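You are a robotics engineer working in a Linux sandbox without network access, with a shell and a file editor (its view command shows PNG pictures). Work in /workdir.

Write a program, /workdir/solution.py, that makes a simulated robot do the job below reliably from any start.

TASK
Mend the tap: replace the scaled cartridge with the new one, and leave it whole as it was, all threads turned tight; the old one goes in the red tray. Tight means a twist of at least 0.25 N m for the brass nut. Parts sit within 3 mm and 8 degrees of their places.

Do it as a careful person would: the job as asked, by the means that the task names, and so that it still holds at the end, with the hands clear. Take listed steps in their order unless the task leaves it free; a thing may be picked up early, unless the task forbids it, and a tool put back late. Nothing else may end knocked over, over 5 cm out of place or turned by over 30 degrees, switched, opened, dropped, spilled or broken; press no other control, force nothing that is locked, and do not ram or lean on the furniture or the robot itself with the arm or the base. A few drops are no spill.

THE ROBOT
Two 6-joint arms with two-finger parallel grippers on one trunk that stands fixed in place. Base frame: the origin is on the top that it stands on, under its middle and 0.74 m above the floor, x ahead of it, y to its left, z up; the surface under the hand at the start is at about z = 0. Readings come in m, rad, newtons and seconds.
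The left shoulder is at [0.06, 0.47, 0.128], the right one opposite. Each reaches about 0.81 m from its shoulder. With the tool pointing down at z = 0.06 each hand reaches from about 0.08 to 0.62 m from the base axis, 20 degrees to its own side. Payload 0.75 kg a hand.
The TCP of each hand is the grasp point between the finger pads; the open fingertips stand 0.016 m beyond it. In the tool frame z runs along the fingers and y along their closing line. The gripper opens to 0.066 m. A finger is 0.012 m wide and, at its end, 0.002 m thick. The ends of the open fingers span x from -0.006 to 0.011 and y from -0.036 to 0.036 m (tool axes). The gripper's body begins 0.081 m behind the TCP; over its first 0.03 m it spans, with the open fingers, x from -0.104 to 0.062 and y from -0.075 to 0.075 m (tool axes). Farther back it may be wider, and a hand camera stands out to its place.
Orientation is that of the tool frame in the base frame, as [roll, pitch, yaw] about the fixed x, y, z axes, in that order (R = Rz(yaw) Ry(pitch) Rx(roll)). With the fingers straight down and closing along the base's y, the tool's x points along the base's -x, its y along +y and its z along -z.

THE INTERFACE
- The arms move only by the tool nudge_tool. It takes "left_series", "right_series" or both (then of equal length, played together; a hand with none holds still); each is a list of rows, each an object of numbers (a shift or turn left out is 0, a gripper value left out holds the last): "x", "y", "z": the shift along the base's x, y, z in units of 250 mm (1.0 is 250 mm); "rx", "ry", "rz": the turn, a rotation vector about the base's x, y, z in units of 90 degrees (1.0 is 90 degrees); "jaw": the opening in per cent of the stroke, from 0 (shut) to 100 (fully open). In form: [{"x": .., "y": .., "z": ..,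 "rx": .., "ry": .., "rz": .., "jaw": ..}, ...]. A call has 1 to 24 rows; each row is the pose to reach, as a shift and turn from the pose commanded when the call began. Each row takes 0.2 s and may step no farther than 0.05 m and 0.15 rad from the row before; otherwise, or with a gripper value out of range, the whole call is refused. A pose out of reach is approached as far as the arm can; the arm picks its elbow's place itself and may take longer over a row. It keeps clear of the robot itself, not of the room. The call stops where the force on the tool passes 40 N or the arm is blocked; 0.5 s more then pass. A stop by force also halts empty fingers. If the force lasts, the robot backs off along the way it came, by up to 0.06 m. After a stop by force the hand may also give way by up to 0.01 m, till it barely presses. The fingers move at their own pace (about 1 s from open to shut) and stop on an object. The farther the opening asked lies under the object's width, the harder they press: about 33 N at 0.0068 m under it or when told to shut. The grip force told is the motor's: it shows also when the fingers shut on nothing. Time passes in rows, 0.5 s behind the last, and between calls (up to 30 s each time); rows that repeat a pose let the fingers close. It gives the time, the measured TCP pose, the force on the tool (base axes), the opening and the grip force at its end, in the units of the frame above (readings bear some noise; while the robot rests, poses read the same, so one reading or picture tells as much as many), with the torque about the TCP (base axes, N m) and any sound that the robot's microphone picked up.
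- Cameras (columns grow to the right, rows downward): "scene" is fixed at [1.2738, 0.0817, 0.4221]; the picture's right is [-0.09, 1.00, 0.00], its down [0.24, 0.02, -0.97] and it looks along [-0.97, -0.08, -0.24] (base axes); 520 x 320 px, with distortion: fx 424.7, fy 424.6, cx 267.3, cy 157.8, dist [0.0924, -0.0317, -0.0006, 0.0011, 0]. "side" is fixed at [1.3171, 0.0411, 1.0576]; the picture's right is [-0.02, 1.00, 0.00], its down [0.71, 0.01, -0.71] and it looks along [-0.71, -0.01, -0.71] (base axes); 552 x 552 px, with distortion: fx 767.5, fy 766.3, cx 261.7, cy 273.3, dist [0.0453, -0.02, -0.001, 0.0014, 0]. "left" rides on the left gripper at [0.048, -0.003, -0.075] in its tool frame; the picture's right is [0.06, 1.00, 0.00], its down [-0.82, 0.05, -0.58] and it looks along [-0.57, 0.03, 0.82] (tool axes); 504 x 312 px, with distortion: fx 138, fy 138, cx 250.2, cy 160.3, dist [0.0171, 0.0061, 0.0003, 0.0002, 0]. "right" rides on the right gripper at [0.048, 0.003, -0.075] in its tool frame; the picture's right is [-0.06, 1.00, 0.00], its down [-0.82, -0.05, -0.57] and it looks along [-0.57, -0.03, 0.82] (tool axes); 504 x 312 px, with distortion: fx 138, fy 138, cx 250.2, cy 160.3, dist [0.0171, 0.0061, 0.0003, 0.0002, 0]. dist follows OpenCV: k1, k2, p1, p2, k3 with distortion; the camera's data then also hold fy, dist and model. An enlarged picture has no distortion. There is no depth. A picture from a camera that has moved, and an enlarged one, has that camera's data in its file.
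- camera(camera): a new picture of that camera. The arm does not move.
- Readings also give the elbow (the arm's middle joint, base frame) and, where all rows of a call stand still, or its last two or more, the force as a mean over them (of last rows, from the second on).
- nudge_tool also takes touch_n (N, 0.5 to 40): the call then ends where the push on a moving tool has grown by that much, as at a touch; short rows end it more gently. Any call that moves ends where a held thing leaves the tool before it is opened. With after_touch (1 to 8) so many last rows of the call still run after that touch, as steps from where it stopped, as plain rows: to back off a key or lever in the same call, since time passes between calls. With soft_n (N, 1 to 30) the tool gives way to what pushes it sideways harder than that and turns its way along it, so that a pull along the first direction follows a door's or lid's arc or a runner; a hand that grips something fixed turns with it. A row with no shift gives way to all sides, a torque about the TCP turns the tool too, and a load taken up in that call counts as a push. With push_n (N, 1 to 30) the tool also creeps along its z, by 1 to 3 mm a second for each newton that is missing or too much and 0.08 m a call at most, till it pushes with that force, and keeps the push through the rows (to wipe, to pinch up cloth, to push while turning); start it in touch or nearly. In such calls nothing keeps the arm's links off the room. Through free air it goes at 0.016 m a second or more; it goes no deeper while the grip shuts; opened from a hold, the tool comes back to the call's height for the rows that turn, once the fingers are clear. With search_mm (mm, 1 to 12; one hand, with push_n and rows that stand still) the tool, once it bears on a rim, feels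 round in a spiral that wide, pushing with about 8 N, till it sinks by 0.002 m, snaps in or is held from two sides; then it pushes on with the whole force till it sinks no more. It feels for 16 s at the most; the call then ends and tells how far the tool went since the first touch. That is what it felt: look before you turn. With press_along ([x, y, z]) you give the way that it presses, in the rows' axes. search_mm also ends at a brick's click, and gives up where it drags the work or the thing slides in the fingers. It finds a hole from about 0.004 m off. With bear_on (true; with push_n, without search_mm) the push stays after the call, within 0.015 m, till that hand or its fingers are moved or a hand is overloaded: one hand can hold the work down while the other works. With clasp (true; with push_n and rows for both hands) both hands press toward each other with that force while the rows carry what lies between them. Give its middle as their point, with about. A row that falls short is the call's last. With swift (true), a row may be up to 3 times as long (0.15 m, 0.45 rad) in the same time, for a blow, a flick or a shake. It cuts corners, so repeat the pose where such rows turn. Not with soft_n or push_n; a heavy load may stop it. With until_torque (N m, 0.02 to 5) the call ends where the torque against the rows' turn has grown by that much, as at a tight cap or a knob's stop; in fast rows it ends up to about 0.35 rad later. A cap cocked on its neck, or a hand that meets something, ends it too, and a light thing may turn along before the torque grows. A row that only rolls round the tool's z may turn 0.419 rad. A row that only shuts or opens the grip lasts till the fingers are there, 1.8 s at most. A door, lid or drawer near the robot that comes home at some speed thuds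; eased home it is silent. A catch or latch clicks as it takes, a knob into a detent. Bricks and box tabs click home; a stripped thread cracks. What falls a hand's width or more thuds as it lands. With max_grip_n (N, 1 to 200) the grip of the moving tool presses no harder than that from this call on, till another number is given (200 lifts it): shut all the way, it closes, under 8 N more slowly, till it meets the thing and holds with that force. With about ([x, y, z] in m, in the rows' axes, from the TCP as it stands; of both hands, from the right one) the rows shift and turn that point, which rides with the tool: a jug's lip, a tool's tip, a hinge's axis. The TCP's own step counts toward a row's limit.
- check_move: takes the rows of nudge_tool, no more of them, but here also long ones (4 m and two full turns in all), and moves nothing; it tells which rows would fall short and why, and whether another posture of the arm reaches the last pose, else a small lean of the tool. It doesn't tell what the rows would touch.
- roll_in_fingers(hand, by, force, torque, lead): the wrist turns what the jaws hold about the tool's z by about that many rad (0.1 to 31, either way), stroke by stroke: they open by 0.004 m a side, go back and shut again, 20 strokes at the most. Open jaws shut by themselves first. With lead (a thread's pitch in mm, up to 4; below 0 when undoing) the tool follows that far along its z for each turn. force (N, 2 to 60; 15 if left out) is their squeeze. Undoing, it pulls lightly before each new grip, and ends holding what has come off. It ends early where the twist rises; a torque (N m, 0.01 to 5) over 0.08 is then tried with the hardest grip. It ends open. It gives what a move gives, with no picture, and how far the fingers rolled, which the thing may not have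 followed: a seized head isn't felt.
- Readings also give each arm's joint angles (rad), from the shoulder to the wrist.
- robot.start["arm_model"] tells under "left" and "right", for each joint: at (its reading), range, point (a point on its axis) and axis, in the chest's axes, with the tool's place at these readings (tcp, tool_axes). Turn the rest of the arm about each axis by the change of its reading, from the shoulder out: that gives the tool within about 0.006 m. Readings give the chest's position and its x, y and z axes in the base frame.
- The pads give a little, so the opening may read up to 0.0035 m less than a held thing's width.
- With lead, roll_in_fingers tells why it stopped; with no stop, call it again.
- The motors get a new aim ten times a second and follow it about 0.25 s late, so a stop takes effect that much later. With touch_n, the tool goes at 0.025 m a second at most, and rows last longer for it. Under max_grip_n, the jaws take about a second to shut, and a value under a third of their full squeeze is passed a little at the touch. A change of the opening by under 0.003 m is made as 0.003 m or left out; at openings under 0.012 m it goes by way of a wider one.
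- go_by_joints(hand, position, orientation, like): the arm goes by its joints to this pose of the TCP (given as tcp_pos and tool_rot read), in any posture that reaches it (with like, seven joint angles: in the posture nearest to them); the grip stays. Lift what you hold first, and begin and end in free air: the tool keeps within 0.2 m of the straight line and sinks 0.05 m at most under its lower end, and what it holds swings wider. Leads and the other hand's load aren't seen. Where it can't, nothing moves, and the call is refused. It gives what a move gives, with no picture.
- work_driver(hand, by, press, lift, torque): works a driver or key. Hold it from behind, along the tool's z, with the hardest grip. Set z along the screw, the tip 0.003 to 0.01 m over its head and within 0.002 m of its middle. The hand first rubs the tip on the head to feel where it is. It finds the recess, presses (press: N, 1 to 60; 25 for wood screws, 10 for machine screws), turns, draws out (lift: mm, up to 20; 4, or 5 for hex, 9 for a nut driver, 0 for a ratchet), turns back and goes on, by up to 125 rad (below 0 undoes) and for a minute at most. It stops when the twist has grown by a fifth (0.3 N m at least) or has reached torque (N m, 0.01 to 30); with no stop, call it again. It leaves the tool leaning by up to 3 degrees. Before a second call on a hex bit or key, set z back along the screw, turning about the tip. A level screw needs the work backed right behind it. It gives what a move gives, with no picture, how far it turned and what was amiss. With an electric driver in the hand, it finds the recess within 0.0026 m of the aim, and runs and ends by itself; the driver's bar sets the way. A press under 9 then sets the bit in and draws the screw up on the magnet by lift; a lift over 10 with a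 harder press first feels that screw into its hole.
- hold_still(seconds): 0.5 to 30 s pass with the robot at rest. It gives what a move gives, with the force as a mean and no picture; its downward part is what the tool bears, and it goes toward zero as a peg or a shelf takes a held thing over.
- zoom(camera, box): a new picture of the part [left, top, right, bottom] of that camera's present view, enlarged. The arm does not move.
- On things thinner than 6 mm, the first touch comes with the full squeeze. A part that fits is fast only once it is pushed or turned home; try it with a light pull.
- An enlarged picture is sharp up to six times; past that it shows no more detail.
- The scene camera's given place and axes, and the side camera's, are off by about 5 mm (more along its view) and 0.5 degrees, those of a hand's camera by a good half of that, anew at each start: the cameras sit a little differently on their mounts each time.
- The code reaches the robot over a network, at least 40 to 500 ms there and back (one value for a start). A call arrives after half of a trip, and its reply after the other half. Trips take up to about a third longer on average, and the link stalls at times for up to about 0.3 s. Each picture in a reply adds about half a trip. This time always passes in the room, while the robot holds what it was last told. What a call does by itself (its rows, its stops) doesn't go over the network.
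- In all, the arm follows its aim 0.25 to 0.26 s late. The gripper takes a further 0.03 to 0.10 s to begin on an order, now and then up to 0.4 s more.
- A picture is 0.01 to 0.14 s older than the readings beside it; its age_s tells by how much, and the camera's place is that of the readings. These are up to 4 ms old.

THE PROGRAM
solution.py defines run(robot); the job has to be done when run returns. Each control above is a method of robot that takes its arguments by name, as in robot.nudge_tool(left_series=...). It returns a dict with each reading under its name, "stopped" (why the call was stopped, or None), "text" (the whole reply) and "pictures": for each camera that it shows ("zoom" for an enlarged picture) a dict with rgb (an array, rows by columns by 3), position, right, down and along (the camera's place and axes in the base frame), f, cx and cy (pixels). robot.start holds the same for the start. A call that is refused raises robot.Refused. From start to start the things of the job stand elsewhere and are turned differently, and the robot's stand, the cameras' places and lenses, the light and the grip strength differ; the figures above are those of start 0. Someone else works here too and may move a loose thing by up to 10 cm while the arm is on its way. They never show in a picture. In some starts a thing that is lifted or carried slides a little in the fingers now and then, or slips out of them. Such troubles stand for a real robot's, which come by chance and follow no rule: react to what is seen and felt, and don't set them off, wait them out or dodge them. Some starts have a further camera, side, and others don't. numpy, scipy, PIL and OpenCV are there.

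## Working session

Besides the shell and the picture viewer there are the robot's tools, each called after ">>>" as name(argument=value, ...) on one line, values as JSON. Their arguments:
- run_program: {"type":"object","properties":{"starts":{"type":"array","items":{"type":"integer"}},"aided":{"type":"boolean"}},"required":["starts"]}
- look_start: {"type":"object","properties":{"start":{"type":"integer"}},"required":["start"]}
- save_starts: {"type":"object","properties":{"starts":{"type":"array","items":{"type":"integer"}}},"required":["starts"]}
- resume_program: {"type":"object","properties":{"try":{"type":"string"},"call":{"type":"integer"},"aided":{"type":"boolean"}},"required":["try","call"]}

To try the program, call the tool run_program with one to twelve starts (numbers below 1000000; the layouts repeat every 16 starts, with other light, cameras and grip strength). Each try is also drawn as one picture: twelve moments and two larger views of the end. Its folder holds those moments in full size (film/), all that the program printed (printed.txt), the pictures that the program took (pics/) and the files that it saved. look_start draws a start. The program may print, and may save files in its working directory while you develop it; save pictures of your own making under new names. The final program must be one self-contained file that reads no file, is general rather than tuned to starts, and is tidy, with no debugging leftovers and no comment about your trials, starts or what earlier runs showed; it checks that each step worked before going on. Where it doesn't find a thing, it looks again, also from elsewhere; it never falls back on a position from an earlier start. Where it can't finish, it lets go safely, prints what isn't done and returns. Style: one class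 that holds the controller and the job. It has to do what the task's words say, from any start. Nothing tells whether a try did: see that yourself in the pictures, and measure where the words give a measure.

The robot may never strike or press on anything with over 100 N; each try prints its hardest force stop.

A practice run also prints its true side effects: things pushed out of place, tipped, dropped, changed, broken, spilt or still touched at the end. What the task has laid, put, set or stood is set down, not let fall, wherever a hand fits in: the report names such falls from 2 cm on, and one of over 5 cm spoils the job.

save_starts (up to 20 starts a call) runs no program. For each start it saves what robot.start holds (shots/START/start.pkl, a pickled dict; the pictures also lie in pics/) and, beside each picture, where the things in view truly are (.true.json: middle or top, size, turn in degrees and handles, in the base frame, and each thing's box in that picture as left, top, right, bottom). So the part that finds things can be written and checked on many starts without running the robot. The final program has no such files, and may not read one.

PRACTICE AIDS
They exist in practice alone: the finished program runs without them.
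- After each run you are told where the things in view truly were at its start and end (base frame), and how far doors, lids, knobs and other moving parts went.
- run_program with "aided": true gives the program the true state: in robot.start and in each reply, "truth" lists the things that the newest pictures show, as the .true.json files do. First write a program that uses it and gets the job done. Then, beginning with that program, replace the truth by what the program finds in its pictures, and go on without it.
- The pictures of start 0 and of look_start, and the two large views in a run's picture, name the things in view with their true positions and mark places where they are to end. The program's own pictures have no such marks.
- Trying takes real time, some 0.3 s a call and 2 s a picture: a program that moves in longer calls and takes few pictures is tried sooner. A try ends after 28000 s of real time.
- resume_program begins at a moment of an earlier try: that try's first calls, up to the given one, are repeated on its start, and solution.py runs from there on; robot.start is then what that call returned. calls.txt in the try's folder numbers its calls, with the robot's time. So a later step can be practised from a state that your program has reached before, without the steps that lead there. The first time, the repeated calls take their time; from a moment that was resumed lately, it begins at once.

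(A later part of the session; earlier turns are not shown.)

```bash
cd /workdir/dev; for f in h2.py drop.py d1.py d2.py d5.py d6.py ov.py; do echo "=== $f"; cat $f; done
```

```text
=== h2.py
import pickle, time, traceback, numpy as np, cv2
import tap
from tap import *
np.set_printoptions(precision=1,suppress=True,linewidth=170)
TN={'lever':'tap lever','dome':'cover dome','nut':'brass nut','old cartridge':'scaled cartridge','new cartridge':'new cartridge'}
def true_name(truth,name):
    if TN[name] in truth: return TN[name]
    for k in truth:
        if name=='nut' and 'nut' in k: return k
def true_pose(truth,name):
    k=true_name(truth,name)
    if k is None: return None
    t=truth[k]; yaw=np.radians(t['yaw'])
    c=np.array(t['centre'],float)
    if t['tilt']>30: return None
    return flat(c[0],c[1],yaw,c[2])@pose(p=[-0.0365 if name=='lever' else 0,0,-PARTS[name].height/2])
def true_tap(truth):
    t=truth['tap body']; return flat(t['centre'][0],t['centre'][1],np.radians(t['yaw']))@pose(p=[-0.028,0,0])
KEEP=('robot','pics','snaps','log')
class Dev(TapMender):
    FIX=True; TRUST=False; SAVE=True; EXTRA=False
    def __init__(s,robot,load=None,n=None):
        s.pics=[]; s.snaps={}; s.log=[]
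        if load:
            s.__dict__.update(pickle.loads(pickle.load(open(load,'rb'))[n])); s.robot=robot
            if 'right_tcp_pos' in robot.start: s.now=robot.start
            return
        s.n=0; s.step=0; s.truth={}; s.fresh=set(); s.tag=''
        super().__init__(robot); s.aided=bool(robot.start.get('truth')); s.take(robot.start)
    def take(s,r):
        if r.get('truth') is None: return
        s.fresh=set()
        for t in r['truth']:
            if 'centre' in t: s.truth[t['name']]=t; s.fresh.add(t['name'])
    def say(s,*a): print(f"[{s.n} {s.now.get('t',0):.0f}s]",*a)
    def call(s,name,**a):
        try: r=super().call(name,**a)
        finally: s.n+=1
        if r.get('stopped'): s.say('STOP',name,r['stopped'][:90])
        odd=[l for l in r['text'].split('\n') if l and not l.startswith(('left_','right_','chest','t:','stops so','stopped','right joints','left joints'))]
        if odd and name not in('camera','zoom'): s.say('TEXT',name,[o[:140] for o in odd])
        s.take(r)
        if s.hand and 'right_tcp_pos' in r:
            s.log.append((s.n,name,r['t'],s.hand,s.tool(),s.opening(),r[s.hand+'_contact_force'],r[s.hand+'_moment'],s.tag))
        return r
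    def keep(s,p,kind):
        if s.SAVE:
            s.pics.append(dict(pic=p,kind=kind,n=s.n,tag=s.tag,truth={k:s.truth[k] for k in s.truth},fresh=set(s.fresh),state=s.state.copy(),held=s.held,hold=s.hold,on_tap=list(s.on_tap),loose=dict(s.loose)))
            if len(s.pics)>3: s.pack(s.pics[-4])
    def pack(s,e):
        p=e['pic']
        if 'png' not in p: e['pic']={k:v for k,v in p.items() if k not in('rgb','layers','mask')}; e['pic']['png']=cv2.imencode('.jpg',p['rgb'].astype(np.uint8),[1,97,cv2.IMWRITE_JPEG_SAMPLING_FACTOR,cv2.IMWRITE_JPEG_SAMPLING_FACTOR_444])[1]
    def look(s,c):
        p=super().look(c); s.keep(p,'wide'); return p
    def close_up(s,c,point,r):
        p=super().close_up(c,point,r); s.keep(p,'zoom'); return p
    def find_work_place(s,pics):
        ok=super().find_work_place(pics)
        if s.aided and s.FIX:
            t=s.truth['cover dome']; true=np.r_[t['centre'][:2],np.radians(s.truth['tap body']['yaw'])]
            i=AT['plate']; e=true-s.state[i]; e[2]=(e[2]+np.pi)%TURN-np.pi
            K=s.cov[:,i]@np.linalg.inv(s.cov[i,i]+np.diag([.0003,.0003,.001])**2); s.state=s.state+K@e; s.cov=s.cov-K@s.cov[i,:]
        return ok
    def find_leaflet(s,pics):
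        super().find_leaflet(pics)
        if s.aided and 'tap leaflet' in s.truth:
            l=s.truth['tap leaflet']; L=flat(*l['centre'][:2],np.radians(l['yaw']))@pose(p=[0,-.0965,0]); D=inv(L)@s.frame_inv()@s.leaflet
            s.say('leaflet err',D[:2,3]*1e3,'%.1f'%np.degrees(yaw_of(D)))
    def frame_inv(s): return inv(s.frame())
    def bear_down(s,f):
        r=super().bear_down(f); s.show(f'bore {f}'); return r
    def register(s,pic,reaches=(10,5,3)):
        before=s.tool() if s.hand==pic['camera'] else None; pl=s.where('plate')
        a=super().register(pic,reaches)
        if before is not None:
            d=gap(inv(pl)@before,inv(s.where('plate'))@s.tool())
            bad=sum(v[0] for v in a.values())<.6*sum(v[1] for v in a.values())
            if length(d[:3])>.0025 or sum(v[0] for v in a.values())<.4*sum(v[1] for v in a.values()): s.say('reg','BAD' if bad else '',d[:3]*1e3,list(a.values()))
        return a
    def frame(s):
        return s.where('plate')@inv(true_tap(s.truth)) if not s.FIX and 'tap body' in s.truth else np.eye(4)
    def examine(s,name,camera,xy,radius):
        s.tag='examine '+name; t=time.time()
        score,att,place=super().examine(name,camera,xy,radius); msg=''
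        k=true_name(s.truth,name) if s.aided else None
        if k:
            T=true_pose(s.truth,name); tr=s.truth[k]
            if T is not None:
                T=s.frame()@T; per=PARTS[name].period or 1e-9
                e=np.r_[(place[:2]-T[:2,3])*1e3,np.degrees((place[2]-yaw_of(T)+per/2)%per-per/2)]; msg=f'err {e}'
                near=length(T[:2,3]-xy)<radius*1.4
                if not near: msg+=' (elsewhere)'+(' FALSE' if score>SURE else '')
                elif length(e[:2])>2.5 or abs(e[2])>8 or score<SURE or att!=UPRIGHT: msg+=' WRONG'
                if s.TRUST and 'WRONG' in msg: score,att,place=1,UPRIGHT,np.r_[T[:2,3],yaw_of(T)]
                if s.TRUST and 'FALSE' in msg: score=0
            else: msg=f"true centre err {(put(s.resting(name,att,place),[0,0,PARTS[name].height/2])-put(s.frame(),tr['centre']))*1e3} tilt {tr['tilt']} yaw {tr['yaw']}"
        s.say(f'examine {name} {score:.2f} {att} at',put(inv(s.where('plate')),np.r_[place[:2],0])[:2]*1e3,'%.0f'%np.degrees((place[2]-s.state[AT['plate']][2]+np.pi)%TURN-np.pi),msg)
        return score,att,place
    def measure_hold(s):
        s.tag='hold '+str(s.held); before=s.hold; r=super().measure_hold(); name=s.held; msg=''
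        d=gap(before,s.hold)
        if s.aided and true_name(s.truth,name):
            tr=s.truth[true_name(s.truth,name)]; mid=[0.0365 if name=='lever' else 0,0,PARTS[name].height/2]
            true=put(inv(s.tool()),put(s.frame(),tr['centre']))
            e0,e1=[(put(h,mid)-true)*1e3 for h in(before,s.hold)]
            msg=f"err before {e0} after {e1} tilt {tr['tilt']} est {np.degrees(np.arccos(s.pose_of(name)[2,2])):.0f}"
            if s.TRUST and length(e1)>length(e0)+1: s.hold=before; msg+=' WORSE'
        s.say(f"hold {name} {getattr(s,'last',0):.2f} d",d[[0,2]]*1e3,'%.1f'%np.degrees(d[4]),msg)
        return r
    def show(s,tag):
        T=inv(s.where('plate'))@s.tool(); h=s.hand
        s.say(tag,h[0],T[:3,3]*1e3,'tilt',np.degrees(T[:2,2]),'hd %.0f'%np.degrees(np.arctan2(-T[1,0],-T[0,0])),'F',s.now[h+'_contact_force'],'Mz',s.now[h+'_moment'][2],'w',s.opening())
    def close_on(s,name,tool):
        try: return super().close_on(name,tool)
        finally: s.show('closed on '+name)
    def lower(s,yaw):
        n=s.n; r=super().lower(yaw); s.show(f'lowered {s.held} high {r*1e3:.1f} calls {s.n-n}'); return r
    def height_seen(s,name):
        s.tag='seat '+name; r=super().height_seen(name); msg=''
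        if s.EXTRA:
            for c in [c for c in s.shots if c in('side',s.hand)]: s.close_up(c,put(s.seat(name),PARTS[name].height/2*UP),0.04)
        k=true_name(s.truth,name) if s.aided else None
        if k:
            t=s.truth[k]['centre'][2]-PARTS[name].height/2-PARTS[name].seat; msg=f"true {t*1e3:.1f} tilt {s.truth[k]['tilt']} yaw {s.truth[k]['yaw']-s.truth['tap body']['yaw']}"
        s.say(f'height {name} {r*1e3:.1f} score {s.last:.2f}',msg)
        return t if k and s.TRUST else r
    def spin(s,angle,step=0.4,**how):
        r0=s.roll(); r=super().spin(angle,step,**how)
        if s.opening()<0.055: s.show(f'spin {s.roll()-r0:.2f}')
        return r
    def let_go(s):
        s.show('let go '+str(s.held)); return super().let_go()
    def steps(s): return super().steps()[s.step:]
    def attempt(s,step,*args):
        s.snaps[s.n]=pickle.dumps({k:v for k,v in s.__dict__.items() if k not in KEEP})
        s.say('=====',step.__name__,*args); s.tag=step.__name__
        r=super().attempt(step,*args); s.step+=1
        if s.EXTRA and (step.__name__ in('tighten_nut','push_lever_home') or step.__name__=='put_on' and args[0]!='new cartridge'): s.height_seen(s.on_tap[-1])
        if s.aided and 'tap body' in s.truth:
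            e=gap(true_tap(s.truth),s.where('plate')); s.say('   plate err',e[:2]*1e3,'%.1f'%np.degrees(e[5]),'yaw',s.truth['tap body']['yaw'])
        return r
    def go(s):
        import sys,io
        real=sys.stdout; sys.stdout=buf=io.StringIO()
        try: s.mend()
        except Exception: traceback.print_exc(file=sys.stdout)
        finally:
            sys.stdout=real; text=buf.getvalue(); open('full.txt','w').write(text)
            print('\n'.join(l[:170] for l in text.split('\n') if l and (l[0]!='[' or 'leant' in l or 'STOP' in l and 'torque grew' not in l))[-900:])
            for e in s.pics: s.pack(e)
            pickle.dump(s.snaps,open('snaps.pkl','wb')); pickle.dump(s.pics,open('data.pkl','wb')); pickle.dump(s.log,open('log.pkl','wb'))
            s.say('end; cpu %.0f s'%time.process_time())
_polish=tap.polish
def polish_logged(*a,**k):
    r=_polish(*a,**k); Dev.last=r[0]; return r
tap.polish=polish_logged
def unpack(e):
    p=dict(e['pic']); p['rgb']=cv2.imdecode(p['png'],1).astype(np.float32); p['mask']=TapMender.hidden(p,[]); return p
=== drop.py
from h2 import *
class Dropped(Exception): pass
class Drop(Dev):
    TRUST=True; FIX=True
    def nudge(s,steps,jaw=None,**how):
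        if s.held and s.fuse is not None and s.held not in s.on_tap or s.held and s.fuse is not None and s.tag=='draw' and s.pose_of(s.held)[2,3]>0:
            if s.fuse<len(steps):
                rows=[dict(zip(("x","y","z","rx","ry","rz"),map(float,st/np.repeat([.25,np.pi/2],3)))) for st in steps[:s.fuse+3]]
                for r in rows[s.fuse:]: r['jaw']=min(100,100*(s.held_width+.008)/JAW)
                s.call('nudge_tool',**{s.hand+'_series':rows}); s.aim=nudged(s.aim,steps[len(rows)-1]); s.fuse=None
                s.at=put(inv(s.where('plate')),s.pose_of(s.held)[:3,3]); raise Dropped
            s.fuse-=len(steps)
        return super().nudge(steps,jaw,**how)
    def draw_off(s,name):
        s.fuse=None; super().draw_off(name); s.fuse=int(s.rng.integers(0,22))
    def pick_up(s,name,tool):
        s.fuse=None; super().pick_up(name,tool); s.fuse=int(s.rng.integers(2,34)) if s.armed else None
    def record(s,name):
        s.held=None; s.tag='drop '+name; s.set_jaw(JAW); s.call('hold_still',seconds=2)
        s.move(s.raised(s.tool(),max(s.tool()[2,3],.2))); s.see()
        for c in s.fixed_cameras(): s.look(c)
        k=true_name(s.truth,name); t=s.truth[k]; c=np.array(t['centre']); L=put(inv(s.where('plate')),c)
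        print('DROP',name,'from',(s.at*1e3).round(),'to',(L*1e3).round(),'tilt',t['tilt'],'yaw',round((t['yaw']-s.truth['tap body']['yaw']+180)%360-180),'' if k in s.fresh else 'unseen')
        for cam in s.fixed_cameras(): s.close_up(cam,c,.06)
        for h,r in((.2,0),(max(.12,c[2]+.08),.9),(max(.12,c[2]+.08),-.9)):
            with suppress(Retry):
                s.lookout(c*[1,1,0]+.02*unit(s.shoulder(s.hand)-c),h,s.bearing(s.hand,c)+r); s.see(); s.close_up(s.hand,c,.06 if name=='lever' else .04)
        return length(L[:2])<.04 and L[2]>.08
    def mend(s):
        s.rng=np.random.default_rng(int(abs(s.robot.start['pictures']['scene']['f'])*1000)); s.fuse=None; s.armed=False
        s.attempt(s.survey); s.attempt(s.make_ready,'new cartridge'); s.armed=True
        s.tag='before'; s.stand_aside(); [s.look(c) for c in s.fixed_cameras()]
        for name in('lever','dome','nut','old cartridge','new cartridge'):
            try: s.put_on(name) if name=='new cartridge' else s.take_off(name)
            except Dropped:
                if s.record(name): return
            except (Retry,GiveUp) as e: print('failed',name,e); return
=== d1.py
from ov import *
def drops(runs=None):
    out={}
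    for r in runs or sorted(glob.glob('/workdir/runs/030_*')):
        for e in pickle.load(open(r+'/data.pkl','rb')):
            if e['tag'].startswith('drop '): out.setdefault((r.split('start')[1],e['tag'][5:]),[]).append(e)
    out.pop(('45','old cartridge'),0)
    return out
if __name__=='__main__':
    D=drops(); ims=[]
    for a in sys.argv[1:]:
        run,name,ks=a.split(':'); Z=[e for e in D[run,name] if e['kind']=='zoom']
        for k in ks.split(','):
            e=Z[int(k)]; im=unpack(e)['rgb'].astype(np.uint8); h,w=im.shape[:2]
            if h>.7*w: im=im[h//2-int(.31*w):h//2+int(.31*w)]
            ims.append(label(im,f"{run} {name} {e['pic']['camera']} {k}"))
    montage(ims,3,620)
=== d2.py
# fit true poses of the dropped parts (multi-view), starting from the truth's centre and tilt
from d1 import *
from scipy.spatial.transform import Rotation as Rot
import time
def middle(name): return np.array([.0365 if name=='lever' else 0,0,PARTS[name].height/2])
def jolt(T,c,step,arm,rng):
    x=rng.normal(size=(len(T),6))*np.repeat([step,step/arm],3); return nudged(T@pose(p=c),x)@pose(p=-c)
def truefit(key):
    run,name=key; E=D[key]; Z=[e for e in E if e['kind']=='zoom']; t=Z[-1]['truth'][true_name(Z[-1]['truth'],name)]; c=middle(name); look=LOOKS[name]
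    pics=[unpack(e) for e in Z]; rng=np.random.default_rng(0); g=grid(around(48),around(48) if name=='lever' else around(16)[:4] if 'cart' in name else [0])
    R=rot(vector(0,0,g[:,0]))@rot([0,np.radians(t['tilt']),0])@rot(vector(0,0,g[:,1])); T=pose(R,np.array(t['centre']))@pose(p=-c)
    T=T[np.argsort(-rating(pics,look,T,.003))[:6]]; best=[]
    for T0 in T:
        pl=lambda x:nudged(T0@pose(p=c),x)@pose(p=-c); s,x=polish(pics,look,pl,np.zeros(6),np.array([.0015]*3+[.05]*3),.002); best.append((s,pl(x)))
    s,T0=max(best,key=lambda b:b[0]); per=[]
    for p in pics:
        pl=lambda x:nudged(T0@pose(p=c),x)@pose(p=-c); s1,x=polish([p],look,pl,np.zeros(6),np.array([.001]*3+[.02]*3),.004); per.append((s1,pl(x)))
    print(run,name,'%.2f'%s,'err',(put(T0,c)-t['centre'])*1e3,'tilt',t['tilt'],round(np.degrees(np.arccos(T0[2,2]))),' '.join(f"{p['camera'][:2]}{a[0]:.2f}" for p,a in zip(pics,per)),flush=True)
    return T0,per
D=drops()
if __name__=='__main__':
    from multiprocessing import Pool
    K=sorted(D,key=lambda k:k[1]); R=Pool(2).map(truefit,K,chunksize=20); pickle.dump(dict(zip(K,R)),open('/workdir/dev/dropfit.pkl','wb'))
=== d5.py
from d2 import *
F=pickle.load(open('dropfit.pkl','rb'))
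RESTS={'lever':[(0,0,0),(0,np.pi-.12,0),(np.pi/2,0,0),(-np.pi/2,0,0)],'dome':[(0,0,0),(0,np.pi/2,0),(0,np.pi,0)],'nut':[(0,0,0),(0,np.pi/2,0),(0,np.pi,0)],'new cartridge':[(0,0,0),(0,np.pi/2,0)],'old cartridge':[(0,0,0),(0,np.pi/2,0)]}
def body(e):
    b=TapMender.__new__(TapMender); b.state=e['state']; b.on_tap=[n for n in e['on_tap']]; b.loose={}; b.held=None
    l=e['truth']['tap leaflet']; b.leaflet=flat(*l['centre'][:2],np.radians(l['yaw']))@pose(p=[0,-.0965,0]); return b
def seeds(b,name,point,radius,n,rng):
    c=middle(name); pts=np.vstack([outline(s)[::3] for s in PARTS[name].solids])
    R=Rot.random(n,random_state=rng).as_matrix(); k=n//3; R[:k]=rot(vector(0,0,rng.uniform(0,TURN,k)))@rot(np.array(RESTS[name]))[rng.integers(len(RESTS[name]),size=k)]
    xy=point[:2]+rng.uniform(-radius,radius,(n,2)); T=pose(R,vector(*xy.T,0))@pose(p=-c); P=put(T,pts)
    z=(b.floor(P[...,:2])-P[...,2]).max(1)
    if point[2]>.06: z=rng.uniform(.05,.16,n)
    T=lifted(T,z); Q=put(T,pts); room=np.min([distance(s,put(inv(S),Q),True).min(1) for S,s in b.solids()],0)
    return T[(room>-.005)&((room<.005)|(point[2]<=.06))]
def climb(pics,look,T,c,arm,rng,keep=P0 if 0 else 1500):
    step=.003; T=T[np.argsort(-rating(pics,look,T,.004))[:keep]]
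    while step>.0006:
        n=12000//len(T)//2+2; C=jolt(np.repeat(T,n,0),c,step*.7,arm,rng); C[::n]=T; s=rating(pics,look,C,step).reshape(-1,n); T=C.reshape(-1,n,4,4)[np.arange(len(T)),s.argmax(1)]
        T=T[np.argsort(-s.max(1))[:len(T)*2//5+1]]; step*=.78
    return T
def test(a):
    key,views,seed=a; run,name=key; Z=[e for e in D[key] if e['kind']=='zoom']; T0=F[key][0]; c=middle(name); look=LOOKS[name]; rng=np.random.default_rng(seed); b=body(Z[-1]); t=time.time()
    hand=[e for e in Z if e['pic']['camera']=='right']; pics=[unpack(e) for e in hand[-2:]+[e for e in Z if e['pic']['camera'] in views]]
    point=put(T0,c)+rng.uniform(-1,1,3)*[.015,.015,0]; r=.022
    for p in pics:
        far=length(point-p['T'][:3,3]); p['mask']=b.hidden(p,[(S,s) for S,s in b.solids() if s[6]>.03 and point[2]<.06 and length(put(S,[s[0],s[1],s[6]])-p['T'][:3,3])<far-.02])
    pics=[p for p in pics if p['mask'][tuple(project(p,point).astype(int)[::-1].clip(0,300))]==0]
    S=seeds(b,name,point,r,(120000 if point[2]>.06 else 40000),rng); T=climb(pics,look,S,c,.035 if name=='lever' else .025,rng)[0]
    pl=lambda x:nudged(T@pose(p=c),x)@pose(p=-c); per=[polish([p],look,pl,np.zeros(6),np.array([.001]*3+[.02]*3),.004)[0] for p in pics]
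    ang=np.degrees(length(gap(T,T0)[3:]) if name=='lever' else np.arccos(min(1,T[:3,2]@T0[:3,2]))); d=length(put(T,c)-put(T0,c))*1e3
    return f"{run} {name[:5]} {'ok' if d<3 and ang<6 else 'BAD'} {np.mean(per):.2f} d{d:.0f} a{ang:.0f} n{len(S)//1000} v{len(pics)} {time.time()-t:.0f}s"
if __name__=='__main__':
    from multiprocessing import Pool
    K=[k for k in sorted(D,key=lambda k:k[1]) if k!=('42','new cartridge')]
    R=Pool(2).map(test,[(k,sys.argv[1].split(','),int(sys.argv[2])) for k in K],1); print(' | '.join(R))
=== d6.py
from d5 import *
def oddness(b,pic,P,extra):
    """edge energy in all directions around points"""
    logs=cv2.GaussianBlur(np.log(pic['rgb']+20),(0,0),.7); dy,dx=np.gradient(logs,axis=(0,1)); xx,yy,xy=dot(dx,dx),dot(dy,dy),dot(dx,dy)
    mask=b.hidden(pic,[(T,s) for T,s in b.solids()+extra if s[6]>.0245 or s[4]])
    paint(mask,pic,put(b.leaflet,on_leaflet(*grid([-.215,.21],[0,1]))))
    mask=cv2.dilate(mask,np.ones((5,5)))
    M=(np.stack([xx+yy,xx-yy,2*xy],-1)*((mask==0)/(xx+yy+K**2))[...,None]).astype(np.float32)
    disc=grid(*[np.arange(-.027,.028,.003)]*2,[0]); disc=disc[length(disc)<.028]
    uv=project(pic,(P[:,None]+disc).reshape(-1,3)).reshape(len(P),-1,2); ok=inside(pic,uv)&(put(inv(pic['T']),P)[:,2:]>.02)
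    v=(sample(cv2.GaussianBlur(M,(0,0),1),uv)*ok[...,None]).mean(1); free=(ok&(sample(mask,uv,cv2.INTER_NEAREST)==0)).mean(1)
    return v[:,0]-length(v[:,1:]),free
K=float(sys.argv[1]); out=[]; ims=[]
for key in sorted(D,key=lambda k:k[1]):
    run,name=key; W=[e for e in D[key] if e['kind']=='wide' and e['pic']['camera']=='right']; b=body(W[-1]); c=put(F[key][0],middle(name))
    if c[2]>.06: continue
    extra=[(T,s) for k,(T,_) in F.items() if k[0]==run and k!=key and list(TN).index(k[1])<list(TN).index(name) for s in PARTS[k[1]].solids]
    extra+=[(b.resting(n,*v),s) for n,v in W[0]['loose'].items() for s in PARTS[n].solids]
    P=put(b.where('plate'),grid(np.arange(-.35,.45,.008),np.arange(-.19,.25,.008),[.022])); r=''; A=[]
    for e in W: A.append(oddness(b,unpack(e),P,extra))
    A=np.array(A); allv=A[:,0].sum(0)/(A[:,1].sum(0)+.5)
    for v in list(A[:2,0])+[allv]:
        v=v.copy(); pk=[]
        for i in range(8): k=v.argmax(); pk.append((length((P[k]-c)[:2]),v[k],P[k])); v[length(P-P[k])<.05]=-1
        hit=[i for i,p in enumerate(pk) if p[0]<(.045 if name=='lever' else .022)]; oth=[p for i,p in enumerate(pk) if p[0]>.07][0]
        r+=(f' #{hit[0]} {pk[hit[0]][0]*1e3:2.0f}mm {pk[hit[0]][1]:.2f}' if hit else ' miss        ')+f'/{oth[1]:.2f}'
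    print(run,name[:5].ljust(5),r,(put(inv(b.where('plate')),oth[2])[:2]*1e3).round())
=== ov.py
import sys,glob,pickle; sys.path.insert(0,'/workdir/dev')
from h2 import *
def overlay(pic,look,T,scale=1):
    im=cv2.resize(pic['rgb'].astype(np.uint8),None,fx=scale,fy=scale,interpolation=cv2.INTER_CUBIC)
    w=visible(look,put(inv(T),pic['T'][:3,3])[None])[0]/np.abs(look[:,14]); uv=(project(pic,put(T,look[:,:3]))+.5)*scale-.5
    for (u,v),k,l in zip(uv,w,look[:,13]):
        if k>.4 and abs(u)<3000 and abs(v)<3000: cv2.circle(im,(int(u*16),int(v*16)),20,(0,255,0) if l==0 else (255,0,255),-1,cv2.LINE_AA,4)
    return im
def montage(ims,cols,W,out='/workdir/v/a.png'):
    ims=[cv2.resize(i,(W,int(i.shape[0]*W/i.shape[1])),interpolation=cv2.INTER_AREA) for i in ims]; rows=[]
    for k in range(0,len(ims),cols):
        r=ims[k:k+cols]; H=max(i.shape[0] for i in r); r=np.hstack([np.pad(i,((0,H-i.shape[0]),(0,0),(0,0))) for i in r]); rows.append(np.pad(r,((0,0),(0,W*cols-r.shape[1]),(0,0))))
    cv2.imwrite(out,np.vstack(rows)[:,:,::-1])
def label(im,t):
    im=np.ascontiguousarray(im); cv2.putText(im,t,(3,16),0,.55,(0,0,0),3); cv2.putText(im,t,(3,16),0,.55,(255,255,0),1); return im
```

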